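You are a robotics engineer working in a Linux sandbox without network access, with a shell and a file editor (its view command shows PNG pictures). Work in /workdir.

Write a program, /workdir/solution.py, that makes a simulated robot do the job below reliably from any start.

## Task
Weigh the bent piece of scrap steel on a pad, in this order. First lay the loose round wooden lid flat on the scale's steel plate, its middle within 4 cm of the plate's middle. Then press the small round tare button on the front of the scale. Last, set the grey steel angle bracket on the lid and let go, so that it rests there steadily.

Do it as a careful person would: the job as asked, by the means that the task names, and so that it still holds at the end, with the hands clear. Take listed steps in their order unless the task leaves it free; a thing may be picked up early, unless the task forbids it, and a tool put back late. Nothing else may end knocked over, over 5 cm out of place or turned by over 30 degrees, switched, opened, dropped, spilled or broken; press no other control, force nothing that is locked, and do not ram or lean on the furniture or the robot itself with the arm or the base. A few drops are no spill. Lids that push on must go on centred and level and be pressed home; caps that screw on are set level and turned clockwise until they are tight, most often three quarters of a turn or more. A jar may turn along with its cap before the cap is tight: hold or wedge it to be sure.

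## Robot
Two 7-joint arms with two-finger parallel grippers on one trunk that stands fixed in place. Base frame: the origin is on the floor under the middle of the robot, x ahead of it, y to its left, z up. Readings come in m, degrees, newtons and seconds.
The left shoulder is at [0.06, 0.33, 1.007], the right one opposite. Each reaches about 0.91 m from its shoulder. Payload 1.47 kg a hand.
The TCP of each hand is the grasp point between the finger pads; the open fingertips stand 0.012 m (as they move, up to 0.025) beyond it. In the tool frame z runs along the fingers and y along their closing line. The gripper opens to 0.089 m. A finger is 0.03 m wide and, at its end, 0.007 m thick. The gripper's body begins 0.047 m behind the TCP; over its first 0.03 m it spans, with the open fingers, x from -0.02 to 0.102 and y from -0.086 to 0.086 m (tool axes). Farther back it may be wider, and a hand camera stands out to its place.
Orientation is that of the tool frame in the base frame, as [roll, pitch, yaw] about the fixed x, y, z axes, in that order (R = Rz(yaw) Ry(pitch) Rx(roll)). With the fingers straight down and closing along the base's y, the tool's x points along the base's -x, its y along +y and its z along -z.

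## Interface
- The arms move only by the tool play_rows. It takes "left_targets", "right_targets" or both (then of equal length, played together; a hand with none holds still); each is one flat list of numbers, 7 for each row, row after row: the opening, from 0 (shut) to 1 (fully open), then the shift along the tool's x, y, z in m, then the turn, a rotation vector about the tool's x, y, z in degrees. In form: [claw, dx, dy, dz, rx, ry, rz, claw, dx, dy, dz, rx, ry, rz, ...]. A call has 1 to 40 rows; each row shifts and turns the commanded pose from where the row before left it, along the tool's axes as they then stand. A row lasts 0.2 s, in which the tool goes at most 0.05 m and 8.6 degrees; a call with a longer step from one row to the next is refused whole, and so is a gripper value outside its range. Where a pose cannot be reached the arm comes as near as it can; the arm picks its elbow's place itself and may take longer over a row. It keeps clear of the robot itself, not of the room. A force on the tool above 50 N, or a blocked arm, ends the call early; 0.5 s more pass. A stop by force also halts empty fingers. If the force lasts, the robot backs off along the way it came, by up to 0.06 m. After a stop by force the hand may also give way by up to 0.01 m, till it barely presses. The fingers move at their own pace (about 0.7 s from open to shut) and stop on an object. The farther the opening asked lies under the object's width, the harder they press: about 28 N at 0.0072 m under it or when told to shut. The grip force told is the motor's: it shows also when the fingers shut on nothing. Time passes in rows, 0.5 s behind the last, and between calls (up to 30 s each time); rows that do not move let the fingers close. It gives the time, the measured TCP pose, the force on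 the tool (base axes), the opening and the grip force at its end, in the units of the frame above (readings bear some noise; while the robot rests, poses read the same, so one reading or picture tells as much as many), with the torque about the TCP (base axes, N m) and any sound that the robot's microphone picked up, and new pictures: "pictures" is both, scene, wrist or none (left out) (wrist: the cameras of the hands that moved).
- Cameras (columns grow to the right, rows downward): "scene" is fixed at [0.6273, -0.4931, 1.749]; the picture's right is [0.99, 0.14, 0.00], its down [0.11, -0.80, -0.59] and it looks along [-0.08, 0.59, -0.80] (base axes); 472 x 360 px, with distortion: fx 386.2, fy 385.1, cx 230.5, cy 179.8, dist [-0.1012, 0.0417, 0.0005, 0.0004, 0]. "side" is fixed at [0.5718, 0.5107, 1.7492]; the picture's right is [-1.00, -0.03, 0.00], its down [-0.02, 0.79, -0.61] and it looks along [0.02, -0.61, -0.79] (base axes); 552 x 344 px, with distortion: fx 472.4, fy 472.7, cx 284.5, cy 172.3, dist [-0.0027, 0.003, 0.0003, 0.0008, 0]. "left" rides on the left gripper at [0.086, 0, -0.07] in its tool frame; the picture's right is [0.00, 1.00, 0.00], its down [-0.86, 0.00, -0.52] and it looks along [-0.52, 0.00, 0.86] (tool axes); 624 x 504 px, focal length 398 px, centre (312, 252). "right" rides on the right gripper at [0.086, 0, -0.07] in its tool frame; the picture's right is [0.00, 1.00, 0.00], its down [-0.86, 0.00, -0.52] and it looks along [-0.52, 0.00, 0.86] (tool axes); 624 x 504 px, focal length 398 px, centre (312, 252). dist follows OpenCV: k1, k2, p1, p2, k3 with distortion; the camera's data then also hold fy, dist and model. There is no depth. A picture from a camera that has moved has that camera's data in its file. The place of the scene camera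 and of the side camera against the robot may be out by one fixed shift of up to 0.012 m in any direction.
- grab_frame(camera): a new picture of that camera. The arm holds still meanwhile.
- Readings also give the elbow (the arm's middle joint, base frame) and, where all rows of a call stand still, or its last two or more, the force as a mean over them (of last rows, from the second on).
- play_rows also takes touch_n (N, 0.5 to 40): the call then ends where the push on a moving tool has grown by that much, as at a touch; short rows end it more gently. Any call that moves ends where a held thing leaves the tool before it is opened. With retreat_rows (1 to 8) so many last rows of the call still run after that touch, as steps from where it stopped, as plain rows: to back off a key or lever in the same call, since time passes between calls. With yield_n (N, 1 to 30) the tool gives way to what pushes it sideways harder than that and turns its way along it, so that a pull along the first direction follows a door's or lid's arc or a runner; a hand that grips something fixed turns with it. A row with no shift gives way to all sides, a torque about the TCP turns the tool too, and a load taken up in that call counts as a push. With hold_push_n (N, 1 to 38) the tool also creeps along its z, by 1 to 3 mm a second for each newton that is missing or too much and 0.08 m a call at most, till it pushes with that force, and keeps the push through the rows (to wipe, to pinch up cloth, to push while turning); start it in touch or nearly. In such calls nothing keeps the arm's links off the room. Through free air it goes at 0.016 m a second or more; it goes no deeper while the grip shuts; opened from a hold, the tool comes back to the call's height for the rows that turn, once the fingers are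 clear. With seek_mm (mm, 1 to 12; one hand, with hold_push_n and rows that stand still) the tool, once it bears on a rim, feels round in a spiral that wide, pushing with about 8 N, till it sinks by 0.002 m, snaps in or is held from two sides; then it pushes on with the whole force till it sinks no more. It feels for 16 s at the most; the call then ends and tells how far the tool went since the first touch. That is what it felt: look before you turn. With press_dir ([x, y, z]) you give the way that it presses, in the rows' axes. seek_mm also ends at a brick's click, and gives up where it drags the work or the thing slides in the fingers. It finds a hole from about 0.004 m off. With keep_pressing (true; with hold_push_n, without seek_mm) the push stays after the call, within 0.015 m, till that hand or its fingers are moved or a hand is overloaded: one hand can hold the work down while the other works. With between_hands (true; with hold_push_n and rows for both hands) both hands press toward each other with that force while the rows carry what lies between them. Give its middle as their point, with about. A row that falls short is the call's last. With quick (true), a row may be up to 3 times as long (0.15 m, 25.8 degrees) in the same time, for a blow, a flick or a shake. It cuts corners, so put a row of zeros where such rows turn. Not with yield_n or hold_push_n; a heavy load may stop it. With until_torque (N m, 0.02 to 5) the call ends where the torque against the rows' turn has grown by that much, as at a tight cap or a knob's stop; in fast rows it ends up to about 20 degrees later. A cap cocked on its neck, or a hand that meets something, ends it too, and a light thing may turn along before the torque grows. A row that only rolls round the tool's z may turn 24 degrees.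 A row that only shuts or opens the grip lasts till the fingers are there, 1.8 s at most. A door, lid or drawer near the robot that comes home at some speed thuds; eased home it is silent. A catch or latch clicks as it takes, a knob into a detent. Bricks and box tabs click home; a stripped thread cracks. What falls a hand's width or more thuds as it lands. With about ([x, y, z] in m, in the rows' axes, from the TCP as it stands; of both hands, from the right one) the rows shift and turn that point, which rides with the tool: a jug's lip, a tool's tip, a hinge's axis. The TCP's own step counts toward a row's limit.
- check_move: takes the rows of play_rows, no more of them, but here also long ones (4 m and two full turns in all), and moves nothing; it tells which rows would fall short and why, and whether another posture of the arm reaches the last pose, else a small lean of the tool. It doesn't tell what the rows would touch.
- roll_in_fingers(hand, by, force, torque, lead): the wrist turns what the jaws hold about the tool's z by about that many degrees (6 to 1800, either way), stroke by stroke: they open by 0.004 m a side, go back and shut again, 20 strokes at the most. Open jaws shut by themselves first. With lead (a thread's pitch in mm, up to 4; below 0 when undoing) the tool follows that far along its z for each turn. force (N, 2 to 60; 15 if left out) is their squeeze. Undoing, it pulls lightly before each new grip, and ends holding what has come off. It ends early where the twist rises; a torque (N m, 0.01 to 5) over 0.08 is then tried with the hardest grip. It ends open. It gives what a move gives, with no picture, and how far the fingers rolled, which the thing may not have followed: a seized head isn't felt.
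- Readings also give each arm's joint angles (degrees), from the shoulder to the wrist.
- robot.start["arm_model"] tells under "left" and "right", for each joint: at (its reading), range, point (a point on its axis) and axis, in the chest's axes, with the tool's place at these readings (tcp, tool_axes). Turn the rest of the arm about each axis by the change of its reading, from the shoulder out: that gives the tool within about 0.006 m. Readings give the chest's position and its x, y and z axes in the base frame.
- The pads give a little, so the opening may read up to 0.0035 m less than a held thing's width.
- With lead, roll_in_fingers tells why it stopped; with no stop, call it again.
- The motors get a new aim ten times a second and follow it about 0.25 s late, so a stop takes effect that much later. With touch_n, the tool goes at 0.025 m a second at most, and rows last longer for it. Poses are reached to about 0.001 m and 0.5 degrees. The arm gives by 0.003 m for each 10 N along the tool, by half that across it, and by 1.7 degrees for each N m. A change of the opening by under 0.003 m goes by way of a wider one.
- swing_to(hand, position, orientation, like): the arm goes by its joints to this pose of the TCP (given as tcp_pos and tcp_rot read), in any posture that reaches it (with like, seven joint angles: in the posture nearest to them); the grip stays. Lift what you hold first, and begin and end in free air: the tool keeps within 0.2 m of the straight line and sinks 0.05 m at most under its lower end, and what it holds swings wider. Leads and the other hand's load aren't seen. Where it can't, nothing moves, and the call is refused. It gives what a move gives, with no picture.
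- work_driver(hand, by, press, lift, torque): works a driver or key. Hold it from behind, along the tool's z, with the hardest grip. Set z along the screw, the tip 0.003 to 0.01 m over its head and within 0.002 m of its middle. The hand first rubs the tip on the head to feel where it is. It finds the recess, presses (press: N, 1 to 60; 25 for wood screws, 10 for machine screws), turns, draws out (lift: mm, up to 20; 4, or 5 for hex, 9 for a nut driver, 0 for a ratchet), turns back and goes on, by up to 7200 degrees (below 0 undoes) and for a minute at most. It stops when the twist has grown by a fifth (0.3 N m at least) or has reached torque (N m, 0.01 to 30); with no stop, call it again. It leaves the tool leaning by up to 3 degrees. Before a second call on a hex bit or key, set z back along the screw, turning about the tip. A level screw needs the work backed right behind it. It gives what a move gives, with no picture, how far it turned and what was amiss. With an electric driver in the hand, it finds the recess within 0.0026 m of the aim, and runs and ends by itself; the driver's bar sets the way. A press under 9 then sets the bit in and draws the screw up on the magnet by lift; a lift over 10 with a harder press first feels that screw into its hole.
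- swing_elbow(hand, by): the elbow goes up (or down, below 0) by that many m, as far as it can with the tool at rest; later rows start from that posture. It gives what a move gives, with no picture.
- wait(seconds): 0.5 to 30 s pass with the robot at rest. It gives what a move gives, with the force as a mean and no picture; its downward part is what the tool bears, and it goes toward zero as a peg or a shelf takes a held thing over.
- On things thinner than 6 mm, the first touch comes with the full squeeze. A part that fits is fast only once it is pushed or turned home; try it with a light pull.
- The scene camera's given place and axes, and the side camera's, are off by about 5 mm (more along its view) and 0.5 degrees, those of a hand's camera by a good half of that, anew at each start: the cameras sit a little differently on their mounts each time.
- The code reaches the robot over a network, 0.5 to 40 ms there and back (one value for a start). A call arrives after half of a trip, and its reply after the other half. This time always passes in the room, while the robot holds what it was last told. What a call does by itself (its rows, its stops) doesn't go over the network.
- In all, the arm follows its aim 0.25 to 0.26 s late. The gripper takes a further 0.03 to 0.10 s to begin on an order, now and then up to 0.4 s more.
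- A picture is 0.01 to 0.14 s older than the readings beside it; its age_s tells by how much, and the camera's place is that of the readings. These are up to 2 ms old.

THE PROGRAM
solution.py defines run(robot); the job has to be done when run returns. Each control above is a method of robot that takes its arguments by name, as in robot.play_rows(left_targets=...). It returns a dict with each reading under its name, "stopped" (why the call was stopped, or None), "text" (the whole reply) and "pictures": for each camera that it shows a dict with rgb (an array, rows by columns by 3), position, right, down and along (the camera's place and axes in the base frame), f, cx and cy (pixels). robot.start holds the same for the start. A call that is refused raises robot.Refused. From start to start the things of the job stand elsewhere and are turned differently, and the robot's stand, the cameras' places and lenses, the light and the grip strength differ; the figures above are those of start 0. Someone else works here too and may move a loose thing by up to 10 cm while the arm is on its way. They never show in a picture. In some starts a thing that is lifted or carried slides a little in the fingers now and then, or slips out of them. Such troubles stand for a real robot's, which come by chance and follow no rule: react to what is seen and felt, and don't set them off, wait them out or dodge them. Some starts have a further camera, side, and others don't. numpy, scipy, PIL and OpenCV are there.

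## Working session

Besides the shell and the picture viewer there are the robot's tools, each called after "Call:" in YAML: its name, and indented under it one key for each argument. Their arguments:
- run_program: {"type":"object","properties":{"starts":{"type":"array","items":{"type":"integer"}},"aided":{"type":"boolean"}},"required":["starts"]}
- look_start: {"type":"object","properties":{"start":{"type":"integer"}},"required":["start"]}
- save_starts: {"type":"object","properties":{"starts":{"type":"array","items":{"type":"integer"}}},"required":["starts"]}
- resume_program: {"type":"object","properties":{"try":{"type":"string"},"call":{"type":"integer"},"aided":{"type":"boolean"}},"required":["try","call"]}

Start 0 reads:
t: 0.0
left_tcp_pos: [0.3522, 0.1713, 1.2211]
left_tcp_rot: [180.0, 0.0, 180.0]
left_wrist_force: [0.3, 0.7, -0.3]
left_wrist_torque: [0.01, -0.03, 0.01]
left_opening: 0.0886
left_grasp_force: 0.0
left_joint angles: [61.6, -22.6, -22.3, 94.1, -8.7, 106.7, -141.7]
left_elbow: [0.0419, 0.3973, 1.295]
right_tcp_pos: [0.2983, -0.1163, 1.2929]
right_tcp_rot: [-180.0, 0.0, -180.0]
right_wrist_force: [-0.1, 0.4, 0.0]
right_wrist_torque: [-0.02, -0.02, 0.0]
right_opening: 0.0886
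right_grasp_force: 0.1
right_joint angles: [41.8, -13.4, 0.0, 74.0, 0.0, 119.3, -138.2]
right_elbow: [0.0498, -0.3408, 1.3017]
chest position: [-0.0, 0.0, 1.0071]
chest axes: [[1.0, 0.0, 0.0], [0.0, 1.0, 0.0], [0.0, 0.0, 1.0]]
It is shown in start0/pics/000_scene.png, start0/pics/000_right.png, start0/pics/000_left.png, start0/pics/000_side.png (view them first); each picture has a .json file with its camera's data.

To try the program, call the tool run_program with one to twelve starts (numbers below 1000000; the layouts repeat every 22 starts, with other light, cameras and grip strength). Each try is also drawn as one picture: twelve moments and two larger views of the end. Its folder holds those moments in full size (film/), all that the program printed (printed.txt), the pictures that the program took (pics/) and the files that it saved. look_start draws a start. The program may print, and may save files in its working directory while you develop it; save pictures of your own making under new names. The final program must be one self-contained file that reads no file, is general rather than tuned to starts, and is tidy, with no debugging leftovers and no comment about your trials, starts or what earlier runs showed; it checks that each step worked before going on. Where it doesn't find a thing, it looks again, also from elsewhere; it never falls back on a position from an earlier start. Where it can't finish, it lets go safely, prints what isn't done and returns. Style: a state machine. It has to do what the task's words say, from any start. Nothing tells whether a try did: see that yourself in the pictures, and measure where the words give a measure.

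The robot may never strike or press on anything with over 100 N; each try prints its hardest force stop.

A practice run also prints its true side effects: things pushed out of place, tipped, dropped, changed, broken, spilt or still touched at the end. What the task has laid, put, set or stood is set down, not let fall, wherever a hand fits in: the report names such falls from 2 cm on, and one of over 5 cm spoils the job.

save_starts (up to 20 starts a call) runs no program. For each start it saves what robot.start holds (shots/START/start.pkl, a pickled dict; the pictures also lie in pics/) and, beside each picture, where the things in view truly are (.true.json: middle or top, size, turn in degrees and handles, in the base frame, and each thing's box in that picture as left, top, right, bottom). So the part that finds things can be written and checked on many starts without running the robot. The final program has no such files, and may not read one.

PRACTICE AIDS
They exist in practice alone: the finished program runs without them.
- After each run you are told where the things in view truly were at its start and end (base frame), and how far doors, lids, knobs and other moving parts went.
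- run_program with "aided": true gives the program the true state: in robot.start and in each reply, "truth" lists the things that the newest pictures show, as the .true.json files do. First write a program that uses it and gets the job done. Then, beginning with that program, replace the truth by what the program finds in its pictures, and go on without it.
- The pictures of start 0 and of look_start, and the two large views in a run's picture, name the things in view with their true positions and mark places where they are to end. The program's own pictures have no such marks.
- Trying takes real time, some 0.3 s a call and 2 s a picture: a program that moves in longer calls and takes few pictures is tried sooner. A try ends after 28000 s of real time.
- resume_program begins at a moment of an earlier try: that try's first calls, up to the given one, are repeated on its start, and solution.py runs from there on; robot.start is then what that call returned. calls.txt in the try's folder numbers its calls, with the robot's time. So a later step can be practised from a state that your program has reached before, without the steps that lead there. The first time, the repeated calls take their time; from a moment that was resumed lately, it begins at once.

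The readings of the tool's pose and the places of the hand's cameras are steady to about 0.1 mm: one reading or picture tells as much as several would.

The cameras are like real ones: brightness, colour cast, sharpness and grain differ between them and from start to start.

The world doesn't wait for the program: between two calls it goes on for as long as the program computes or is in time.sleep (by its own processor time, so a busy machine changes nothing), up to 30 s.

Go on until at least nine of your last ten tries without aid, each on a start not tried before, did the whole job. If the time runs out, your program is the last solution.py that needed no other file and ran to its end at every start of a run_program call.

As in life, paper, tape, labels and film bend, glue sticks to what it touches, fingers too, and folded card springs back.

```bash
cd /workdir; ls -laR . | head -50; cat start0/pics/*.json; nproc; free -g; python3 -V; pip list 2>/dev/null
```

```text
.:
total 16
drwxr-xr-x  4 agent agent 4096 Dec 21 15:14 .
drwxr-xr-x 22 root  root  4096 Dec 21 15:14 ..
drwxr-xr-x  2 agent agent 4096 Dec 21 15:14 pics
drwxr-xr-x  3 agent agent 4096 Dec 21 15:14 start0

./pics:
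total 8
drwxr-xr-x 2 agent agent 4096 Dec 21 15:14 .
drwxr-xr-x 4 agent agent 4096 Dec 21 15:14 ..

./start0:
total 12
drwxr-xr-x 3 agent agent 4096 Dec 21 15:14 .
drwxr-xr-x 4 agent agent 4096 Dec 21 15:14 ..
drwxr-xr-x 2 agent agent 4096 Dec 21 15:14 pics

./start0/pics:
total 1252
drwxr-xr-x 2 agent agent   4096 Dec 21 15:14 .
drwxr-xr-x 3 agent agent   4096 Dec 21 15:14 ..
-rw-r--r-- 1 agent agent    193 Jan  1  1970 000_left.json
-rw-r--r-- 1 agent agent 364370 Jan  1  1970 000_left.png
-rw-r--r-- 1 agent agent    196 Jan  1  1970 000_right.json
-rw-r--r-- 1 agent agent 402242 Jan  1  1970 000_right.png
-rw-r--r-- 1 agent agent    275 Jan  1  1970 000_scene.json
-rw-r--r-- 1 agent agent 232291 Jan  1  1970 000_scene.png
-rw-r--r-- 1 agent agent    273 Jan  1  1970 000_side.json
-rw-r--r-- 1 agent agent 250244 Jan  1  1970 000_side.png
{"position": [0.2653, 0.1719, 1.2917], "right": [0.0003, 1.0, 0.0002], "down": [0.8563, -0.0004, 0.5166], "along": [0.5166, -0.0, -0.8563], "f": 397.6, "cx": 312.0, "cy": 252.0, "age_s": 0.069}{"position": [0.2124, -0.1159, 1.3625], "right": [0.0001, 1.0, 0.0003], "down": [0.8559, -0.0002, 0.5172], "along": [0.5172, 0.0002, -0.8559], "f": 397.6, "cx": 312.0, "cy": 252.0, "age_s": 0.084}{"position": [0.6273, -0.4931, 1.749], "right": [0.9902, 0.1396, 0.0], "down": [0.1123, -0.7969, -0.5936], "along": [-0.0828, 0.5878, -0.8048], "f": 386.2, "cx": 230.5, "cy": 179.8, "fy": 385.1, "dist": [-0.1012, 0.0417, 0.0005, 0.0004, 0], "model": "radial", "age_s": 0.066}{"position": [0.5718, 0.5107, 1.7492], "right": [-0.9997, -0.0253, 0.0], "down": [-0.02, 0.7914, -0.611], "along": [0.0155, -0.6108, -0.7916], "f": 472.4, "cx": 284.5, "cy": 172.3, "fy": 472.7, "dist": [-0.0027, 0.003, 0.0003, 0.0008, 0], "model": "radial", "age_s": 0.067}2
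               total        used        free      shared  buff/cache   available
Mem:               3           0           3           0           0           3
Swap:              0           0           0
Python 3.13.15
```

View /workdir/start0/pics/000_scene.png

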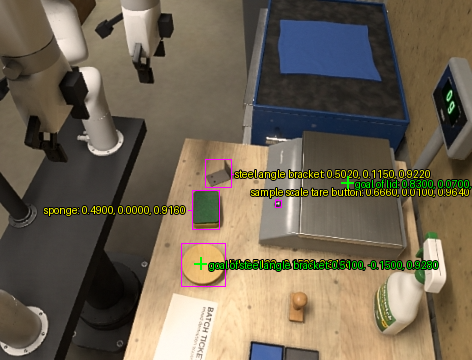

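View /workdir/start0/pics/000_right.png

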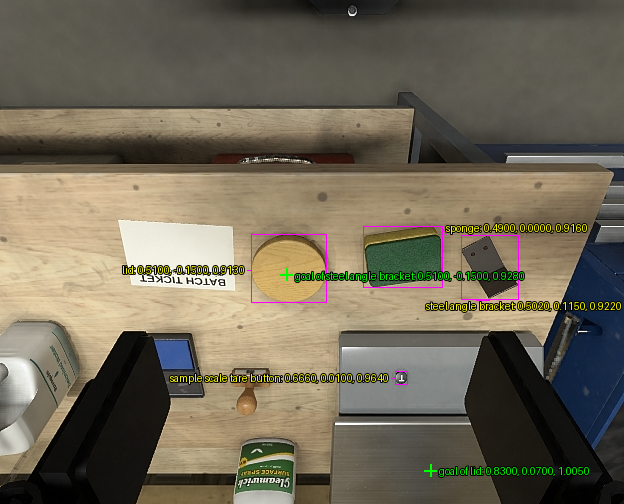

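View /workdir/start0/pics/000_left.png

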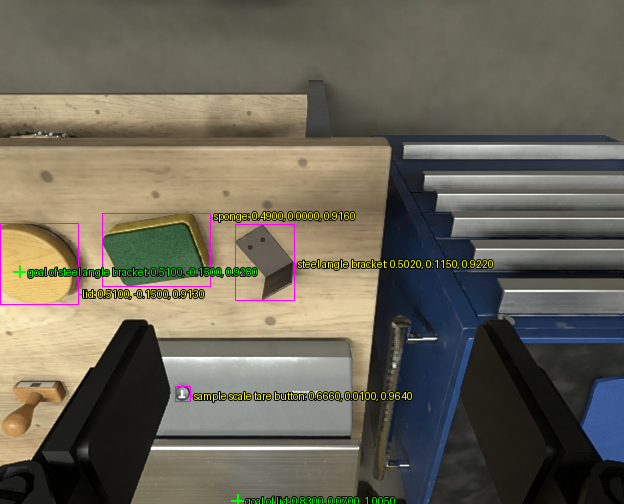

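View /workdir/start0/pics/000_side.png

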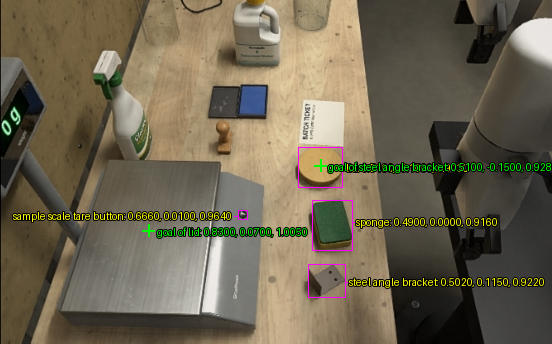

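Call:
save_starts:
  starts: [0,1,2,3,4,5,6,7,8,9,10,11,12,13,14,15,16,17,18,19]

```text
shots/0: start.pkl, pics/000_scene.true.json, pics/000_right.true.json, pics/000_left.true.json, pics/000_side.true.json
shots/1: start.pkl, pics/000_scene.true.json, pics/000_right.true.json, pics/000_left.true.json, pics/000_side.true.json
shots/2: start.pkl, pics/000_scene.true.json, pics/000_right.true.json, pics/000_left.true.json, pics/000_side.true.json
shots/3: start.pkl, pics/000_scene.true.json, pics/000_right.true.json, pics/000_left.true.json, pics/000_side.true.json
shots/4: start.pkl, pics/000_scene.true.json, pics/000_right.true.json, pics/000_left.true.json, pics/000_side.true.json
shots/5: start.pkl, pics/000_scene.true.json, pics/000_right.true.json, pics/000_left.true.json, pics/000_side.true.json
shots/6: start.pkl, pics/000_scene.true.json, pics/000_right.true.json, pics/000_left.true.json, pics/000_side.true.json
shots/7: start.pkl, pics/000_scene.true.json, pics/000_right.true.json, pics/000_left.true.json, pics/000_side.true.json
shots/8: start.pkl, pics/000_scene.true.json, pics/000_right.true.json, pics/000_left.true.json, pics/000_side.true.json
shots/9: start.pkl, pics/000_scene.true.json, pics/000_right.true.json, pics/000_left.true.json, pics/000_side.true.json
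shots/10: start.pkl, pics/000_scene.true.json, pics/000_right.true.json, pics/000_left.true.json, pics/000_side.true.json
shots/11: start.pkl, pics/000_scene.true.json, pics/000_right.true.json, pics/000_left.true.json, pics/000_side.true.json
shots/12: start.pkl, pics/000_scene.true.json, pics/000_right.true.json, pics/000_left.true.json, pics/000_side.true.json
shots/13: start.pkl, pics/000_scene.true.json, pics/000_right.true.json, pics/000_left.true.json, pics/000_side.true.json
shots/14: start.pkl, pics/000_scene.true.json, pics/000_right.true.json, pics/000_left.true.json, pics/000_side.true.json
shots/15: start.pkl, pics/000_scene.true.json, pics/000_right.true.json, pics/000_left.true.json, pics/000_side.true.json
shots/16: start.pkl, pics/000_scene.true.json, pics/000_right.true.json, pics/000_left.true.json, pics/000_side.true.json
shots/17: start.pkl, pics/000_scene.true.json, pics/000_right.true.json, pics/000_left.true.json, pics/000_side.true.json
shots/18: start.pkl, pics/000_scene.true.json, pics/000_right.true.json, pics/000_left.true.json, pics/000_side.true.json
shots/19: start.pkl, pics/000_scene.true.json, pics/000_right.true.json, pics/000_left.true.json, pics/000_side.true.json
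```

```bash
cd /workdir; ls -R shots/0 shots/1; for f in shots/0/pics/*.true.json; do echo $f; cat $f; echo; done; python3 -c "
import pickle
s=pickle.load(open('shots/0/start.pkl','rb'))
for k,v in s.items():
    if k=='pictures':
        for c,p in v.items(): print(c,{a:(b.shape if hasattr(b,'shape') else b) for a,b in p.items()})
    else: print(k,v)
"; python3 -c "import cv2,scipy,numpy,PIL;print(cv2.__version__,scipy.__version__,numpy.__version__,PIL.__version__)"; python3 -c "import matplotlib"; python3 -c "import sklearn"; python3 -c "import torch"
```

```text
shots/0:
pics
start.pkl

shots/0/pics:
000_left.json
000_left.png
000_left.true.json
000_right.json
000_right.png
000_right.true.json
000_scene.json
000_scene.png
000_scene.true.json
000_side.json
000_side.png
000_side.true.json

shots/1:
pics
start.pkl

shots/1/pics:
000_left.json
000_left.png
000_left.true.json
000_right.json
000_right.png
000_right.true.json
000_scene.json
000_scene.png
000_scene.true.json
000_side.json
000_side.png
000_side.true.json
shots/0/pics/000_left.true.json
{"time_s": 0.0, "things": [{"name": "lid", "centre": [0.51, -0.15, 0.913], "size": [0.1, 0.1, 0.025], "yaw": 90.0, "tilt": 0, "foot_top_z": [0.9, 0.925], "box": [0, 223, 78, 304]}, {"name": "sample scale pan", "top": [0.83, 0.07, 1.005], "size": [0.296, 0.22], "yaw": -90.0}, {"name": "sample scale tare button", "centre": [0.666, 0.01, 0.964], "handles": [[0.666, 0.01, 0.966]], "moves": "slides", "axis": [0.51, 0.0, -0.86], "now": -0.0, "shut_open": [0.0, 0.002], "box": [175, 386, 190, 401]}, {"name": "steel angle bracket", "centre": [0.502, 0.115, 0.922], "size": [0.06, 0.04, 0.045], "yaw": 34.0, "tilt": 0, "foot_top_z": [0.9, 0.945], "box": [235, 224, 294, 300]}, {"name": "sponge", "centre": [0.49, 0.0, 0.916], "corners": [[0.453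, 0.039, 0.903], [0.468, -0.049, 0.917], [0.527, -0.039, 0.903], [0.512, 0.049, 0.903]], "top_z": 0.932, "box": [102, 213, 210, 286]}]}
shots/0/pics/000_right.true.json
{"time_s": 0.0, "things": [{"name": "lid", "centre": [0.51, -0.15, 0.913], "size": [0.1, 0.1, 0.025], "yaw": 90.0, "tilt": 0, "foot_top_z": [0.9, 0.925], "box": [251, 234, 326, 302]}, {"name": "sample scale pan", "top": [0.83, 0.07, 1.005], "size": [0.296, 0.22], "yaw": -90.0}, {"name": "sample scale tare button", "centre": [0.666, 0.01, 0.964], "handles": [[0.666, 0.01, 0.966]], "moves": "slides", "axis": [0.51, 0.0, -0.86], "now": -0.0, "shut_open": [0.0, 0.002], "box": [395, 371, 407, 384]}, {"name": "steel angle bracket", "centre": [0.502, 0.115, 0.922], "size": [0.06, 0.04, 0.045], "yaw": 34.0, "tilt": 0, "foot_top_z": [0.9, 0.945], "box": [461, 235, 518, 299]}, {"name": "sponge", "centre": [0.49, 0.0, 0.916], "corners": [[0.453, 0.039, 0.903], [0.468, -0.049, 0.917], [0.527, -0.039, 0.903], [0.512, 0.049, 0.903]], "top_z": 0.932, "box": [363, 226, 442, 287]}]}
shots/0/pics/000_scene.true.json
{"time_s": 0.0, "things": [{"name": "lid", "centre": [0.51, -0.15, 0.913], "size": [0.1, 0.1, 0.025], "yaw": 90.0, "tilt": 0, "foot_top_z": [0.9, 0.925], "box": [181, 243, 225, 286]}, {"name": "sample scale pan", "top": [0.83, 0.07, 1.005], "size": [0.296, 0.22], "yaw": -90.0}, {"name": "sample scale tare button", "centre": [0.666, 0.01, 0.964], "handles": [[0.666, 0.01, 0.966]], "moves": "slides", "axis": [0.51, 0.0, -0.86], "now": -0.0, "shut_open": [0.0, 0.002], "box": [275, 200, 281, 207]}, {"name": "steel angle bracket", "centre": [0.502, 0.115, 0.922], "size": [0.06, 0.04, 0.045], "yaw": 34.0, "tilt": 0, "foot_top_z": [0.9, 0.945], "box": [205, 159, 231, 187]}, {"name": "sponge", "centre": [0.49, 0.0, 0.916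], "corners": [[0.453, 0.039, 0.903], [0.468, -0.049, 0.917], [0.527, -0.039, 0.903], [0.512, 0.049, 0.903]], "top_z": 0.932, "box": [192, 190, 219, 229]}]}
shots/0/pics/000_side.true.json
{"time_s": 0.0, "things": [{"name": "lid", "centre": [0.51, -0.15, 0.913], "size": [0.1, 0.1, 0.025], "yaw": 90.0, "tilt": 0, "foot_top_z": [0.9, 0.925], "box": [298, 147, 342, 187]}, {"name": "sample scale pan", "top": [0.83, 0.07, 1.005], "size": [0.296, 0.22], "yaw": -90.0}, {"name": "sample scale tare button", "centre": [0.666, 0.01, 0.964], "handles": [[0.666, 0.01, 0.966]], "moves": "slides", "axis": [0.51, 0.0, -0.86], "now": -0.0, "shut_open": [0.0, 0.002], "box": [238, 210, 247, 219]}, {"name": "steel angle bracket", "centre": [0.502, 0.115, 0.922], "size": [0.06, 0.04, 0.045], "yaw": 34.0, "tilt": 0, "foot_top_z": [0.9, 0.945], "box": [308, 264, 345, 297]}, {"name": "sponge", "centre": [0.49, 0.0, 0.916], "corners": [[0.453, 0.039, 0.903], [0.468, -0.049, 0.917], [0.527, -0.039, 0.903], [0.512, 0.049, 0.903]], "top_z": 0.932, "box": [312, 200, 352, 250]}]}
stopped None
text t: 0.0
left_tcp_pos: [0.3522, 0.1713, 1.2211]
left_tcp_rot: [180.0, 0.0, 180.0]
left_wrist_force: [0.3, 0.7, -0.3]
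left_wrist_torque: [0.01, -0.03, 0.01]
left_opening: 0.0886
left_grasp_force: 0.0
left_joint angles: [61.6, -22.6, -22.3, 94.1, -8.7, 106.7, -141.7]
left_elbow: [0.0419, 0.3973, 1.295]
right_tcp_pos: [0.2983, -0.1163, 1.2929]
right_tcp_rot: [-180.0, 0.0, -180.0]
right_wrist_force: [-0.1, 0.4, 0.0]
right_wrist_torque: [-0.02, -0.02, 0.0]
right_opening: 0.0886
right_grasp_force: 0.1
right_joint angles: [41.8, -13.4, 0.0, 74.0, 0.0, 119.3, -138.2]
right_elbow: [0.0498, -0.3408, 1.3017]
chest position: [-0.0, 0.0, 1.0071]
chest axes: [[1.0, 0.0, 0.0], [0.0, 1.0, 0.0], [0.0, 0.0, 1.0]]
t 0.0
left_tcp_pos [0.3522, 0.1713, 1.2211]
left_tcp_rot [180.0, 0.0, 180.0]
left_wrist_force [0.3, 0.7, -0.3]
left_wrist_torque [0.01, -0.03, 0.01]
left_opening 0.0886
left_grasp_force 0.0
left_joint angles [61.6, -22.6, -22.3, 94.1, -8.7, 106.7, -141.7]
left_elbow [0.0419, 0.3973, 1.295]
right_tcp_pos [0.2983, -0.1163, 1.2929]
right_tcp_rot [-180.0, 0.0, -180.0]
right_wrist_force [-0.1, 0.4, 0.0]
right_wrist_torque [-0.02, -0.02, 0.0]
right_opening 0.0886
right_grasp_force 0.1
right_joint angles [41.8, -13.4, 0.0, 74.0, 0.0, 119.3, -138.2]
right_elbow [0.0498, -0.3408, 1.3017]
chest position [-0.0, 0.0, 1.0071]
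chest axes [[1.0, 0.0, 0.0], [0.0, 1.0, 0.0], [0.0, 0.0, 1.0]]
scene {'position': (3,), 'right': (3,), 'down': (3,), 'along': (3,), 'f': 386.2, 'cx': 230.5, 'cy': 179.8, 'fy': 385.1, 'dist': (5,), 'model': 'radial', 'age_s': 0.066, 'rgb': (360, 472, 3)}
right {'position': (3,), 'right': (3,), 'down': (3,), 'along': (3,), 'f': 397.6, 'cx': 312.0, 'cy': 252.0, 'age_s': 0.084, 'rgb': (504, 624, 3)}
left {'position': (3,), 'right': (3,), 'down': (3,), 'along': (3,), 'f': 397.6, 'cx': 312.0, 'cy': 252.0, 'age_s': 0.069, 'rgb': (504, 624, 3)}
side {'position': (3,), 'right': (3,), 'down': (3,), 'along': (3,), 'f': 472.4, 'cx': 284.5, 'cy': 172.3, 'fy': 472.7, 'dist': (5,), 'model': 'radial', 'age_s': 0.067, 'rgb': (344, 552, 3)}
arm_model {'left': {'at': [61.64, -22.58, -22.34, 94.14, -8.73, 106.72, -141.67], 'range': [[-175.0, 175.0], [-116.0, 118.0], [-175.0, 175.0], [-3.0, 181.0], [-175.0, 175.0], [-95.0, 178.0], [-175.0, 175.0]], 'point': [[0.06, 0.33, 0.0], [0.06, 0.33, 0.0], [0.0066, 0.429, 0.2705], [0.0454, 0.399, 0.2892], [0.2928, 0.2185, 0.461], [0.2928, 0.2185, 0.461], [0.3524, 0.1714, 0.364]], 'axis': [[0.0, 0.0, -1.0], [0.88, 0.4749, 0.0], [0.1824, -0.3379, -0.9233], [0.6473, 0.7482, -0.146], [-0.7514, 0.5939, -0.2876], [0.6203, 0.7844, -0.0007], [0.0005, 0.0004, 1.0]], 'slides': [False, False, False, False, False, False, False], 'tcp': [0.3523, 0.1713, 0.2142], 'tool_axes': [[-1.0, 0.0001, 0.0005], [0.0001, 1.0, -0.0004], [-0.0005, -0.0004, -1.0]]}, 'right': {'at': [41.79, -13.35, 0.04, 74.02, 0.01, 119.33, -138.17], 'range': [[-175.0, 175.0], [-116.0, 118.0], [-175.0, 175.0], [-3.0, 181.0], [-175.0, 175.0], [-95.0, 178.0], [-175.0, 175.0]], 'point': [[0.06, -0.33, 0.0], [0.06, -0.33, 0.0], [0.0095, -0.3751, 0.2851], [0.0476, -0.341, 0.2972], [0.2418, -0.1672, 0.5326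], [0.2418, -0.1672, 0.5326], [0.2984, -0.1165, 0.4356]], 'axis': [[0.0, 0.0, 1.0], [-0.6664, 0.7456, 0.0], [-0.1722, -0.1539, 0.973], [-0.6669, 0.7452, -0.0002], [0.6496, 0.5814, 0.4899], [-0.6669, 0.7451, 0.0], [0.0001, 0.0, -1.0]], 'slides': [False, False, False, False, False, False, False], 'tcp': [0.2984, -0.1165, 0.2858], 'tool_axes': [[-1.0, 0.0, -0.0001], [0.0, 1.0, 0.0], [0.0001, 0.0, -1.0]]}}
4.12.0 1.16.1 2.3.5 12.3.0Traceback (most recent call last):
  File "<string>", line 1, in <module>
    import matplotlib
ModuleNotFoundError: No module named 'matplotlib'
Traceback (most recent call last):
  File "<string>", line 1, in <module>
    import sklearn
ModuleNotFoundError: No module named 'sklearn'
Traceback (most recent call last):
  File "<string>", line 1, in <module>
    import torch
ModuleNotFoundError: No module named 'torch'
```

Call:
save_starts:
  starts: [20,21,22,23,24,25,26,27,28,29,30,31,32,33,34,35,36,37,38,39]

```text
shots/20: start.pkl, pics/000_scene.true.json, pics/000_right.true.json, pics/000_left.true.json, pics/000_side.true.json
shots/21: start.pkl, pics/000_scene.true.json, pics/000_right.true.json, pics/000_left.true.json, pics/000_side.true.json
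shots/22: start.pkl, pics/000_scene.true.json, pics/000_right.true.json, pics/000_left.true.json, pics/000_side.true.json
shots/23: start.pkl, pics/000_scene.true.json, pics/000_right.true.json, pics/000_left.true.json, pics/000_side.true.json
shots/24: start.pkl, pics/000_scene.true.json, pics/000_right.true.json, pics/000_left.true.json, pics/000_side.true.json
shots/25: start.pkl, pics/000_scene.true.json, pics/000_right.true.json, pics/000_left.true.json, pics/000_side.true.json
shots/26: start.pkl, pics/000_scene.true.json, pics/000_right.true.json, pics/000_left.true.json, pics/000_side.true.json
shots/27: start.pkl, pics/000_scene.true.json, pics/000_right.true.json, pics/000_left.true.json, pics/000_side.true.json
shots/28: start.pkl, pics/000_scene.true.json, pics/000_right.true.json, pics/000_left.true.json, pics/000_side.true.json
shots/29: start.pkl, pics/000_scene.true.json, pics/000_right.true.json, pics/000_left.true.json, pics/000_side.true.json
shots/30: start.pkl, pics/000_scene.true.json, pics/000_right.true.json, pics/000_left.true.json, pics/000_side.true.json
shots/31: start.pkl, pics/000_scene.true.json, pics/000_right.true.json, pics/000_left.true.json, pics/000_side.true.json
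shots/32: start.pkl, pics/000_scene.true.json, pics/000_right.true.json, pics/000_left.true.json, pics/000_side.true.json
shots/33: start.pkl, pics/000_scene.true.json, pics/000_right.true.json, pics/000_left.true.json, pics/000_side.true.json
shots/34: start.pkl, pics/000_scene.true.json, pics/000_right.true.json, pics/000_left.true.json, pics/000_side.true.json
shots/35: start.pkl, pics/000_scene.true.json, pics/000_right.true.json, pics/000_left.true.json, pics/000_side.true.json
shots/36: start.pkl, pics/000_scene.true.json, pics/000_right.true.json, pics/000_left.true.json, pics/000_side.true.json
shots/37: start.pkl, pics/000_scene.true.json, pics/000_right.true.json, pics/000_left.true.json, pics/000_side.true.json
shots/38: start.pkl, pics/000_scene.true.json, pics/000_right.true.json, pics/000_left.true.json, pics/000_side.true.json
shots/39: start.pkl, pics/000_scene.true.json, pics/000_right.true.json, pics/000_left.true.json, pics/000_side.true.json
```

```bash
cd /workdir; mkdir -p dev; cat > dev/summ.py <<'E'
import pickle,json,glob,sys,os
for i in sorted(int(x) for x in os.listdir('shots')):
    s=pickle.load(open(f'shots/{i}/start.pkl','rb'))
    th={}
    for f in glob.glob(f'shots/{i}/pics/*.true.json'):
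        for t in json.load(open(f))['things']: th[t['name']]=t
    print(i,list(s['pictures']),'chest',s['chest position'],'L',s['left_tcp_pos'],s['left_tcp_rot'],'R',s['right_tcp_pos'],s['right_tcp_rot'])
    for n,t in th.items():
        print('    ',n,{k:v for k,v in t.items() if k not in('name','box','corners','moves','now','shut_open')})
E
python3 dev/summ.py | head -150
```

```text
0 ['scene', 'right', 'left', 'side'] chest [-0.0, 0.0, 1.0071] L [0.3522, 0.1713, 1.2211] [180.0, 0.0, 180.0] R [0.2983, -0.1163, 1.2929] [-180.0, 0.0, -180.0]
     lid {'centre': [0.51, -0.15, 0.913], 'size': [0.1, 0.1, 0.025], 'yaw': 90.0, 'tilt': 0, 'foot_top_z': [0.9, 0.925]}
     sample scale pan {'top': [0.83, 0.07, 1.005], 'size': [0.296, 0.22], 'yaw': -90.0}
     sample scale tare button {'centre': [0.666, 0.01, 0.964], 'handles': [[0.666, 0.01, 0.966]], 'axis': [0.51, 0.0, -0.86]}
     steel angle bracket {'centre': [0.502, 0.115, 0.922], 'size': [0.06, 0.04, 0.045], 'yaw': 34.0, 'tilt': 0, 'foot_top_z': [0.9, 0.945]}
     sponge {'centre': [0.49, 0.0, 0.916], 'top_z': 0.932}
1 ['scene', 'right', 'left', 'side'] chest [-0.0001, -0.0001, 1.007] L [0.3804, 0.0923, 1.1933] [180.0, 0.0, -180.0] R [0.3311, -0.2087, 1.2707] [179.9, 0.2, -179.9]
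     lid {'centre': [0.46, -0.25, 0.913], 'size': [0.1, 0.1, 0.025], 'yaw': 90.0, 'tilt': 0, 'foot_top_z': [0.9, 0.925]}
     sample scale pan {'top': [0.78, -0.03, 1.005], 'size': [0.296, 0.22], 'yaw': -90.0}
     sample scale tare button {'centre': [0.616, -0.09, 0.964], 'handles': [[0.616, -0.09, 0.966]], 'axis': [0.51, 0.0, -0.86]}
     steel angle bracket {'centre': [0.486, 0.056, 0.922], 'size': [0.06, 0.04, 0.045], 'yaw': -126.0, 'tilt': 0, 'foot_top_z': [0.9, 0.945]}
     sponge {'centre': [0.44, -0.1, 0.916], 'top_z': 0.932}
     batch ticket {'centre': [0.45, -0.4, 0.9], 'size': [0.148, 0.105, 0.0], 'yaw': -94.0, 'tilt': 0, 'foot_top_z': [0.9, 0.9]}
2 ['scene', 'right', 'left', 'side'] chest [0.0, -0.0, 1.007] L [0.3105, 0.0794, 1.2681] [-180.0, 0.0, -180.0] R [0.3539, -0.1676, 1.2435] [-180.0, 0.0, -180.0]
     lid {'centre': [0.46, -0.15, 0.913], 'size': [0.1, 0.1, 0.025], 'yaw': 90.0, 'tilt': 0, 'foot_top_z': [0.9, 0.925]}
     sample scale pan {'top': [0.78, 0.07, 1.005], 'size': [0.296, 0.22], 'yaw': -90.0}
     sample scale tare button {'centre': [0.616, 0.01, 0.964], 'handles': [[0.616, 0.01, 0.966]], 'axis': [0.51, 0.0, -0.86]}
     steel angle bracket {'centre': [0.362, -0.044, 0.922], 'size': [0.06, 0.04, 0.045], 'yaw': -103.0, 'tilt': 0, 'foot_top_z': [0.9, 0.945]}
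     sponge {'centre': [0.44, 0.0, 0.916], 'top_z': 0.932}
     batch ticket {'centre': [0.45, -0.3, 0.9], 'size': [0.148, 0.105, 0.0], 'yaw': -94.0, 'tilt': 0, 'foot_top_z': [0.9, 0.9]}
3 ['scene', 'right', 'left', 'side'] chest [-0.0, -0.0, 1.0071] L [0.3399, 0.4813, 1.231] [180.0, 0.0, -180.0] R [0.3197, 0.0225, 1.1652] [-180.0, 0.0, 180.0]
     lid {'centre': [0.537, 0.255, 0.913], 'size': [0.1, 0.1, 0.025], 'yaw': 135.0, 'tilt': 0, 'foot_top_z': [0.9, 0.925]}
     sample scale pan {'top': [0.608, 0.636, 1.005], 'size': [0.296, 0.22], 'yaw': -45.0}
     sample scale tare button {'centre': [0.535, 0.478, 0.964], 'handles': [[0.534, 0.478, 0.966]], 'axis': [0.36, 0.36, -0.86]}
     steel angle bracket {'centre': [0.265, 0.392, 0.922], 'size': [0.06, 0.04, 0.045], 'yaw': 164.0, 'tilt': 0, 'foot_top_z': [0.9, 0.945]}
     sponge {'centre': [0.417, 0.346, 0.916], 'top_z': 0.932}
     sample scale {'centre': [0.594, 0.622, 1.11], 'size': [0.32, 0.36, 0.42], 'yaw': -45.0, 'tilt': 0, 'foot_top_z': [0.9, 1.32]}
     batch ticket {'centre': [0.636, 0.141, 0.9], 'size': [0.148, 0.105, 0.0], 'yaw': -49.0, 'tilt': 0, 'foot_top_z': [0.9, 0.9]}
4 ['scene', 'right', 'left', 'side'] chest [-0.0001, 0.0002, 1.0071] L [0.3802, 0.094, 1.1888] [-180.0, 0.0, -180.0] R [0.2944, -0.1262, 1.2677] [180.0, 0.0, 180.0]
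     lid {'centre': [0.51, -0.2, 0.913], 'size': [0.1, 0.1, 0.025], 'yaw': 90.0, 'tilt': 0, 'foot_top_z': [0.9, 0.925]}
     sample scale pan {'top': [0.83, 0.02, 1.005], 'size': [0.296, 0.22], 'yaw': -90.0}
     sample scale tare button {'centre': [0.666, -0.04, 0.964], 'handles': [[0.666, -0.04, 0.966]], 'axis': [0.51, 0.0, -0.86]}
     steel angle bracket {'centre': [0.507, 0.172, 0.922], 'size': [0.06, 0.04, 0.045], 'yaw': -81.0, 'tilt': 0, 'foot_top_z': [0.9, 0.945]}
     sponge {'centre': [0.49, -0.05, 0.916], 'top_z': 0.932}
5 ['scene', 'right', 'left', 'side'] chest [0.0001, -0.0, 1.0071] L [0.3739, 0.1161, 1.2157] [180.0, 0.0, 180.0] R [0.3527, -0.1698, 1.2465] [-180.0, 0.0, -180.0]
     lid {'centre': [0.51, -0.2, 0.913], 'size': [0.1, 0.1, 0.025], 'yaw': 90.0, 'tilt': 0, 'foot_top_z': [0.9, 0.925]}
     sample scale pan {'top': [0.83, 0.02, 1.005], 'size': [0.296, 0.22], 'yaw': -90.0}
     sample scale tare button {'centre': [0.666, -0.04, 0.964], 'handles': [[0.666, -0.04, 0.966]], 'axis': [0.51, 0.0, -0.86]}
     steel angle bracket {'centre': [0.523, 0.115, 0.922], 'size': [0.06, 0.04, 0.045], 'yaw': -5.0, 'tilt': 0, 'foot_top_z': [0.9, 0.945]}
     sponge {'centre': [0.49, -0.05, 0.916], 'top_z': 0.932}
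     batch ticket {'centre': [0.5, -0.35, 0.9], 'size': [0.148, 0.105, 0.0], 'yaw': -94.0, 'tilt': 0, 'foot_top_z': [0.9, 0.9]}
6 ['scene', 'right', 'left', 'side'] chest [0.0, -0.0, 1.0069] L [0.3845, 0.0727, 1.2189] [180.0, 0.0, -180.0] R [0.3335, -0.2052, 1.1994] [-180.0, 0.0, 180.0]
     lid {'centre': [0.46, -0.25, 0.913], 'size': [0.1, 0.1, 0.025], 'yaw': 90.0, 'tilt': 0, 'foot_top_z': [0.9, 0.925]}
     sample scale pan {'top': [0.78, -0.03, 1.005], 'size': [0.296, 0.22], 'yaw': -90.0}
     sample scale tare button {'centre': [0.616, -0.09, 0.964], 'handles': [[0.616, -0.09, 0.966]], 'axis': [0.51, 0.0, -0.86]}
     steel angle bracket {'centre': [0.494, 0.007, 0.922], 'size': [0.06, 0.04, 0.045], 'yaw': 43.0, 'tilt': 0, 'foot_top_z': [0.9, 0.945]}
     sponge {'centre': [0.44, -0.1, 0.916], 'top_z': 0.932}
     batch ticket {'centre': [0.45, -0.4, 0.9], 'size': [0.148, 0.105, 0.0], 'yaw': -94.0, 'tilt': 0, 'foot_top_z': [0.9, 0.9]}
7 ['scene', 'right', 'left', 'side'] chest [-0.0001, 0.0, 1.007] L [0.2908, 0.1343, 1.2882] [-180.0, 0.0, -180.0] R [0.3026, -0.1059, 1.2607] [-180.0, 0.0, -180.0]
     lid {'centre': [0.31, -0.1, 0.913], 'size': [0.1, 0.1, 0.025], 'yaw': 90.0, 'tilt': 0, 'foot_top_z': [0.9, 0.925]}
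     sample scale pan {'top': [0.63, 0.12, 1.005], 'size': [0.296, 0.22], 'yaw': -90.0}
     sample scale tare button {'centre': [0.466, 0.06, 0.964], 'handles': [[0.466, 0.06, 0.966]], 'axis': [0.51, 0.0, -0.86]}
     steel angle bracket {'centre': [0.255, 0.166, 0.922], 'size': [0.06, 0.04, 0.045], 'yaw': -162.0, 'tilt': 0, 'foot_top_z': [0.9, 0.945]}
     sponge {'centre': [0.29, 0.05, 0.916], 'top_z': 0.932}
     batch ticket {'centre': [0.3, -0.25, 0.9], 'size': [0.148, 0.105, 0.0], 'yaw': -94.0, 'tilt': 0, 'foot_top_z': [0.9, 0.9]}
     rubber stamp {'centre': [0.53, -0.17, 0.939], 'size': [0.062, 0.032, 0.078], 'yaw': -90.0, 'tilt': 0, 'foot_top_z': [0.9, 0.978], 'handles': [[0.53, -0.17, 0.961]]}
     spray bottle trigger {'centre': [0.73, -0.113, 1.125], 'handles': [[0.73, -0.106, 1.12]], 'axis': [-1.0, 0.0, 0.0], 'pivot': [0.73, -0.117, 1.148]}
8 ['scene', 'right', 'left', 'side'] chest [-0.0001, 0.0001, 1.0069] L [0.3067, 0.0927, 1.2702] [180.0, 0.0, 180.0] R [0.3679, -0.1342, 1.188] [180.0, 0.0, -180.0]
     lid {'centre': [0.51, -0.15, 0.913], 'size': [0.1, 0.1, 0.025], 'yaw': 90.0, 'tilt': 0, 'foot_top_z': [0.9, 0.925]}
     sample scale pan {'top': [0.83, 0.07, 1.005], 'size': [0.296, 0.22], 'yaw': -90.0}
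     sample scale tare button {'centre': [0.666, 0.01, 0.964], 'handles': [[0.666, 0.01, 0.966]], 'axis': [0.51, 0.0, -0.86]}
     steel angle bracket {'centre': [0.465, 0.198, 0.922], 'size': [0.06, 0.04, 0.045], 'yaw': 168.0, 'tilt': 0, 'foot_top_z': [0.9, 0.945]}
     sponge {'centre': [0.49, 0.0, 0.916], 'top_z': 0.932}
     batch ticket {'centre': [0.5, -0.3, 0.9], 'size': [0.148, 0.105, 0.0], 'yaw': -94.0, 'tilt': 0, 'foot_top_z': [0.9, 0.9]}
9 ['scene', 'right', 'left', 'side'] chest [-0.0001, -0.0001, 1.0069] L [0.3511, 0.1733, 1.2398] [-180.0, 0.0, -180.0] R [0.3613, -0.1514, 1.2411] [180.0, 0.0, -180.0]
     lid {'centre': [0.56, -0.15, 0.913], 'size': [0.1, 0.1, 0.025], 'yaw': 90.0, 'tilt': 0, 'foot_top_z': [0.9, 0.925]}
     sample scale pan {'top': [0.88, 0.07, 1.005], 'size': [0.296, 0.22], 'yaw': -90.0}
     sample scale tare button {'centre': [0.716, 0.01, 0.964], 'handles': [[0.716, 0.01, 0.966]], 'axis': [0.51, 0.0, -0.86]}
     steel angle bracket {'centre': [0.624, 0.094, 0.922], 'size': [0.06, 0.04, 0.045], 'yaw': 98.0, 'tilt': 0, 'foot_top_z': [0.9, 0.945]}
     sponge {'centre': [0.54, 0.0, 0.916], 'top_z': 0.932}
     batch ticket {'centre': [0.55, -0.3, 0.9], 'size': [0.148, 0.105, 0.0], 'yaw': -94.0, 'tilt': 0, 'foot_top_z': [0.9, 0.9]}
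10 ['scene', 'right', 'left', 'side'] chest [0.0001, 0.0001, 1.007] L [0.3486, 0.1781, 1.2669] [-180.0, 0.0, -180.0] R [0.3616, -0.1501, 1.2608] [180.0, 0.0, -180.0]
     lid {'centre': [0.51, -0.15, 0.913], 'size': [0.1, 0.1, 0.025], 'yaw': 90.0, 'tilt': 0, 'foot_top_z': [0.9, 0.925]}
     sample scale pan {'top': [0.83, 0.07, 1.005], 'size': [0.296, 0.22], 'yaw': -90.0}
     sample scale tare button {'centre': [0.666, 0.01, 0.964], 'handles': [[0.666, 0.01, 0.966]], 'axis': [0.51, 0.0, -0.86]}
     steel angle bracket {'centre': [0.553, 0.155, 0.922], 'size': [0.06, 0.04, 0.045], 'yaw': -16.0, 'tilt': 0, 'foot_top_z': [0.9, 0.945]}
     sponge {'centre': [0.49, 0.0, 0.916], 'top_z': 0.932}
     batch ticket {'centre': [0.5, -0.3, 0.9], 'size': [0.148, 0.105, 0.0], 'yaw': -94.0, 'tilt': 0, 'foot_top_z': [0.9, 0.9]}
11 ['scene', 'right', 'left', 'side'] chest [-0.0001, -0.0001, 1.0072] L [0.31, 0.0807, 1.2409] [-180.0, 0.0, -179.9] R [0.329, -0.2118, 1.2526] [180.0, 0.0, -180.0]
     lid {'centre': [0.46, -0.25, 0.913], 'size': [0.1, 0.1, 0.025], 'yaw': 90.0, 'tilt': 0, 'foot_top_z': [0.9, 0.925]}
     sample scale pan {'top': [0.78, -0.03, 1.005], 'size': [0.296, 0.22], 'yaw': -90.0}
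     sample scale tare button {'centre': [0.616, -0.09, 0.964], 'handles': [[0.616, -0.09, 0.966]], 'axis': [0.51, 0.0, -0.86]}
     steel angle bracket {'centre': [0.359, 0.077, 0.922], 'size': [0.06, 0.04, 0.045], 'yaw': -163.0, 'tilt': 0, 'foot_top_z': [0.9, 0.945]}
     sponge {'centre': [0.44, -0.1, 0.916], 'top_z': 0.932}
     batch ticket {'centre': [0.45, -0.4, 0.9], 'size': [0.148, 0.105, 0.0], 'yaw': -94.0, 'tilt': 0, 'foot_top_z': [0.9, 0.9]}
12 ['scene', 'right', 'left', 'side'] chest [0.0, 0.0, 1.0069] L [0.4274, 0.4469, 1.1885] [-180.0, 0.0, -180.0] R [0.3268, -0.3298, 1.1891] [-180.0, 0.0, 180.0]
     lid {'centre': [0.502, 0.219, 0.913], 'size': [0.1, 0.1, 0.025], 'yaw': 135.0, 'tilt': 0, 'foot_top_z': [0.9, 0.925]}
     sample scale pan {'top': [0.573, 0.601, 1.005], 'size': [0.296, 0.22], 'yaw': -45.0}
     sample scale tare button {'centre': [0.5, 0.443, 0.964], 'handles': [[0.499, 0.442, 0.966]], 'axis': [0.36, 0.36, -0.86]}
     steel angle bracket {'centre': [0.27, 0.443, 0.922], 'size': [0.06, 0.04, 0.045], 'yaw': 54.0, 'tilt': 0, 'foot_top_z': [0.9, 0.945]}
     sample scale {'centre': [0.559, 0.587, 1.11], 'size': [0.32, 0.36, 0.42], 'yaw': -45.0, 'tilt': 0, 'foot_top_z': [0.9, 1.32]}
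     sponge {'centre': [0.382, 0.311, 0.916], 'top_z': 0.932}
     spray bottle trigger {'centre': [0.808, 0.507, 1.125], 'handles': [[0.804, 0.512, 1.12]], 'axis': [-0.71, -0.71, 0.0], 'pivot': [0.811, 0.504, 1.148]}
     rubber stamp {'centre': [0.707, 0.325, 0.939], 'size': [0.062, 0.032, 0.078], 'yaw': -45.0, 'tilt': 0, 'foot_top_z': [0.9, 0.978], 'handles': [[0.707, 0.325, 0.961]]}
13 ['scene', 'right', 'left', 'side'] chest [-0.0, 0.0, 1.0069] L [0.294, 0.1276, 1.2937] [-180.0, 0.0, -180.0] R [0.335, -0.2023, 1.2522] [-180.0, 0.1, -180.0]
     lid {'centre': [0.46, -0.15, 0.913], 'size': [0.1, 0.1, 0.025], 'yaw': 90.0, 'tilt': 0, 'foot_top_z': [0.9, 0.925]}
     sample scale pan {'top': [0.78, 0.07, 1.005], 'size': [0.296, 0.22], 'yaw': -90.0}
     sample scale tare button {'centre': [0.616, 0.01, 0.964], 'handles': [[0.616, 0.01, 0.966]], 'axis': [0.51, 0.0, -0.86]}
     steel angle bracket {'centre': [0.38, 0.103, 0.922], 'size': [0.06, 0.04, 0.045], 'yaw': -141.0, 'tilt': 0, 'foot_top_z': [0.9, 0.945]}
     batch ticket {'centre': [0.45, -0.3, 0.9], 'size': [0.148, 0.105, 0.0], 'yaw': -94.0, 'tilt': 0, 'foot_top_z': [0.9, 0.9]}
     sponge {'centre': [0.44, 0.0, 0.916], 'top_z': 0.932}
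14 ['scene', 'right', 'left', 'side'] chest [-0.0, -0.0001, 1.0071] L [0.3071, 0.0908, 1.2829] [-180.0, 0.0, -179.9] R [0.2725, -0.1684, 1.2907] [180.0, 0.0, 180.0]
     lid {'centre': [0.51, -0.2, 0.913], 'size': [0.1, 0.1, 0.025], 'yaw': 90.0, 'tilt': 0, 'foot_top_z': [0.9, 0.925]}
     sample scale pan {'top': [0.83, 0.02, 1.005], 'size': [0.296, 0.22], 'yaw': -90.0}
     sample scale tare button {'centre': [0.666, -0.04, 0.964], 'handles': [[0.666, -0.04, 0.966]], 'axis': [0.51, 0.0, -0.86]}
     steel angle bracket {'centre': [0.576, 0.093, 0.922], 'size': [0.06, 0.04, 0.045], 'yaw': -17.0, 'tilt': 0, 'foot_top_z': [0.9, 0.945]}
     sponge {'centre': [0.49, -0.05, 0.916], 'top_z': 0.932}
15 ['scene', 'right', 'left', 'side'] chest [-0.0002, -0.0001, 1.007] L [0.3779, 0.1027, 1.1906] [-180.0, 0.0, -180.0] R [0.3637, -0.1452, 1.2009] [180.0, 0.0, -180.0]
     lid {'centre': [0.46, -0.15, 0.913], 'size': [0.1, 0.1, 0.025], 'yaw': 90.0, 'tilt': 0, 'foot_top_z': [0.9, 0.925]}
     sample scale pan {'top': [0.78, 0.07, 1.005], 'size': [0.296, 0.22], 'yaw': -90.0}
     sample scale tare button {'centre': [0.616, 0.01, 0.964], 'handles': [[0.616, 0.01, 0.966]], 'axis': [0.51, 0.0, -0.86]}
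     steel angle bracket {'centre': [0.39, 0.103, 0.922], 'size': [0.06, 0.04, 0.045], 'yaw': -170.0, 'tilt': 0, 'foot_top_z': [0.9, 0.945]}
     sponge {'centre': [0.44, 0.0, 0.916], 'top_z': 0.932}
     batch ticket {'centre': [0.45, -0.3, 0.9], 'size': [0.148, 0.105, 0.0], 'yaw': -94.0, 'tilt': 0, 'foot_top_z': [0.9, 0.9]}
     rubber stamp {'centre': [0.68, -0.22, 0.939], 'size': [0.062, 0.032, 0.078], 'yaw': -90.0, 'tilt': 0, 'foot_top_z': [0.9, 0.978], 'handles': [[0.68, -0.22, 0.961]]}
16 ['scene', 'right', 'left', 'side'] chest [0.0003, 0.0002, 1.0068] L [0.3607, 0.1527, 1.2092] [-180.0, 0.0, 180.0] R [0.2959, -0.1226, 1.2918] [-180.0, 0.0, 180.0]
     lid {'centre': [0.51, -0.2, 0.913], 'size': [0.1, 0.1, 0.025], 'yaw': 90.0, 'tilt': 0, 'foot_top_z': [0.9, 0.925]}
     sample scale pan {'top': [0.83, 0.02, 1.005], 'size': [0.296, 0.22], 'yaw': -90.0}
     sample scale tare button {'centre': [0.666, -0.04, 0.964], 'handles': [[0.666, -0.04, 0.966]], 'axis': [0.51, 0.0, -0.86]}
     steel angle bracket {'centre': [0.543, 0.165, 0.922], 'size': [0.06, 0.04, 0.045], 'yaw': -153.0, 'tilt': 0, 'foot_top_z': [0.9, 0.945]}
     sponge {'centre': [0.49, -0.05, 0.916], 'top_z': 0.932}
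17 ['scene', 'right', 'left', 'side'] chest [-0.0, 0.0002, 1.0072] L [0.3188, 0.0345, 1.165] [-180.0, 0.0, 180.0] R [0.3098, -0.2394, 1.2018] [180.0, 0.0, -179.9]
     lid {'centre': [0.46, -0.25, 0.913], 'size': [0.1, 0.1, 0.025], 'yaw': 90.0, 'tilt': 0, 'foot_top_z': [0.9, 0.925]}
     sample scale pan {'top': [0.78, -0.03, 1.005], 'size': [0.296, 0.22], 'yaw': -90.0}
     sample scale tare button {'centre': [0.616, -0.09, 0.964], 'handles': [[0.616, -0.09, 0.966]], 'axis': [0.51, 0.0, -0.86]}
     steel angle bracket {'centre': [0.414, 0.09, 0.922], 'size': [0.06, 0.04, 0.045], 'yaw': -13.0, 'tilt': 0, 'foot_top_z': [0.9, 0.945]}
     sponge {'centre': [0.44, -0.1, 0.916], 'top_z': 0.932}
     batch ticket {'centre': [0.45, -0.4, 0.9], 'size': [0.148, 0.105, 0.0], 'yaw': -94.0, 'tilt': 0, 'foot_top_z': [0.9, 0.9]}
18 ['scene', 'right', 'left', 'side'] chest [0.0001, -0.0, 1.0069] L [0.3093, 0.0834, 1.2772] [180.0, 0.0, 180.0] R [0.3169, -0.2296, 1.2625] [180.0, 0.1, 180.0]
     lid {'centre': [0.46, -0.25, 0.913], 'size': [0.1, 0.1, 0.025], 'yaw': 90.0, 'tilt': 0, 'foot_top_z': [0.9, 0.925]}
     sample scale pan {'top': [0.78, -0.03, 1.005], 'size': [0.296, 0.22], 'yaw': -90.0}
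     sample scale tare button {'centre': [0.616, -0.09, 0.964], 'handles': [[0.616, -0.09, 0.966]], 'axis': [0.51, 0.0, -0.86]}
     steel angle bracket {'centre': [0.478, 0.105, 0.922], 'size': [0.06, 0.04, 0.045], 'yaw': -52.0, 'tilt': 0, 'foot_top_z': [0.9, 0.945]}
     sponge {'centre': [0.44, -0.1, 0.916], 'top_z': 0.932}
     batch ticket {'centre': [0.45, -0.4, 0.9], 'size': [0.148, 0.105, 0.0], 'yaw': -94.0, 'tilt': 0, 'foot_top_z': [0.9, 0.9]}
19 ['scene', 'right', 'left', 'side'] chest [0.0001, -0.0001, 1.007] L [0.2908, 0.1349, 1.2717] [-180.0, 0.0, 180.0] R [0.3662, -0.1389, 1.2404] [180.0, 0.0, -180.0]
     lid {'centre': [0.46, -0.15, 0.913], 'size': [0.1, 0.1, 0.025], 'yaw': 90.0, 'tilt': 0, 'foot_top_z': [0.9, 0.925]}
     sample scale pan {'top': [0.78, 0.07, 1.005], 'size': [0.296, 0.22], 'yaw': -90.0}
     sample scale tare button {'centre': [0.616, 0.01, 0.964], 'handles': [[0.616, 0.01, 0.966]], 'axis': [0.51, 0.0, -0.86]}
     steel angle bracket {'centre': [0.492, 0.131, 0.922], 'size': [0.06, 0.04, 0.045], 'yaw': 99.0, 'tilt': 0, 'foot_top_z': [0.9, 0.945]}
     sponge {'centre': [0.44, 0.0, 0.916], 'top_z': 0.932}
     batch ticket {'centre': [0.45, -0.3, 0.9], 'size': [0.148, 0.105, 0.0], 'yaw': -94.0, 'tilt': 0, 'foot_top_z': [0.9, 0.9]}
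20 ['scene', 'right', 'left', 'side'] chest [0.0, 0.0, 1.0069] L [0.3503, 0.1747, 1.2511] [180.0, 0.0, 180.0] R [0.3645, -0.143, 1.1985] [180.0, 0.0, 180.0]
     lid {'centre': [0.51, -0.15, 0.913], 'size': [0.1, 0.1, 0.025], 'yaw': 90.0, 'tilt': 0, 'foot_top_z': [0.9, 0.925]}
     sample scale pan {'top': [0.83, 0.07, 1.005], 'size': [0.296, 0.22], 'yaw': -90.0}
     sample scale tare button {'centre': [0.666, 0.01, 0.964], 'handles': [[0.666, 0.01, 0.966]], 'axis': [0.51, 0.0, -0.86]}
     steel angle bracket {'centre': [0.557, 0.215, 0.922], 'size': [0.06, 0.04, 0.045], 'yaw': 86.0, 'tilt': 0, 'foot_top_z': [0.9, 0.945]}
     sponge {'centre': [0.49, 0.0, 0.916], 'top_z': 0.932}
     batch ticket {'centre': [0.5, -0.3, 0.9], 'size': [0.148, 0.105, 0.0], 'yaw': -94.0, 'tilt': 0, 'foot_top_z': [0.9, 0.9]}
21 ['scene', 'right', 'left', 'side'] chest [0.0001, 0.0, 1.007] L [0.3093, 0.0839, 1.2732] [180.0, 0.0, -180.0] R [0.3499, -0.1758, 1.264] [-180.0, 0.0, 180.0]Traceback (most recent call last):
  File "/workdir/dev/summ.py", line 9, in <module>
    print('    ',n,{k:v for k,v in t.items() if k not in('name','box','corners','moves','now','shut_open')})
    ~~~~~^^^^^^^^^^^^^^^^^^^^^^^^^^^^^^^^^^^^^^^^^^^^^^^^^^^^^^^^^^^^^^^^^^^^^^^^^^^^^^^^^^^^^^^^^^^^^^^^^^^
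BrokenPipeError: [Errno 32] Broken pipe
```

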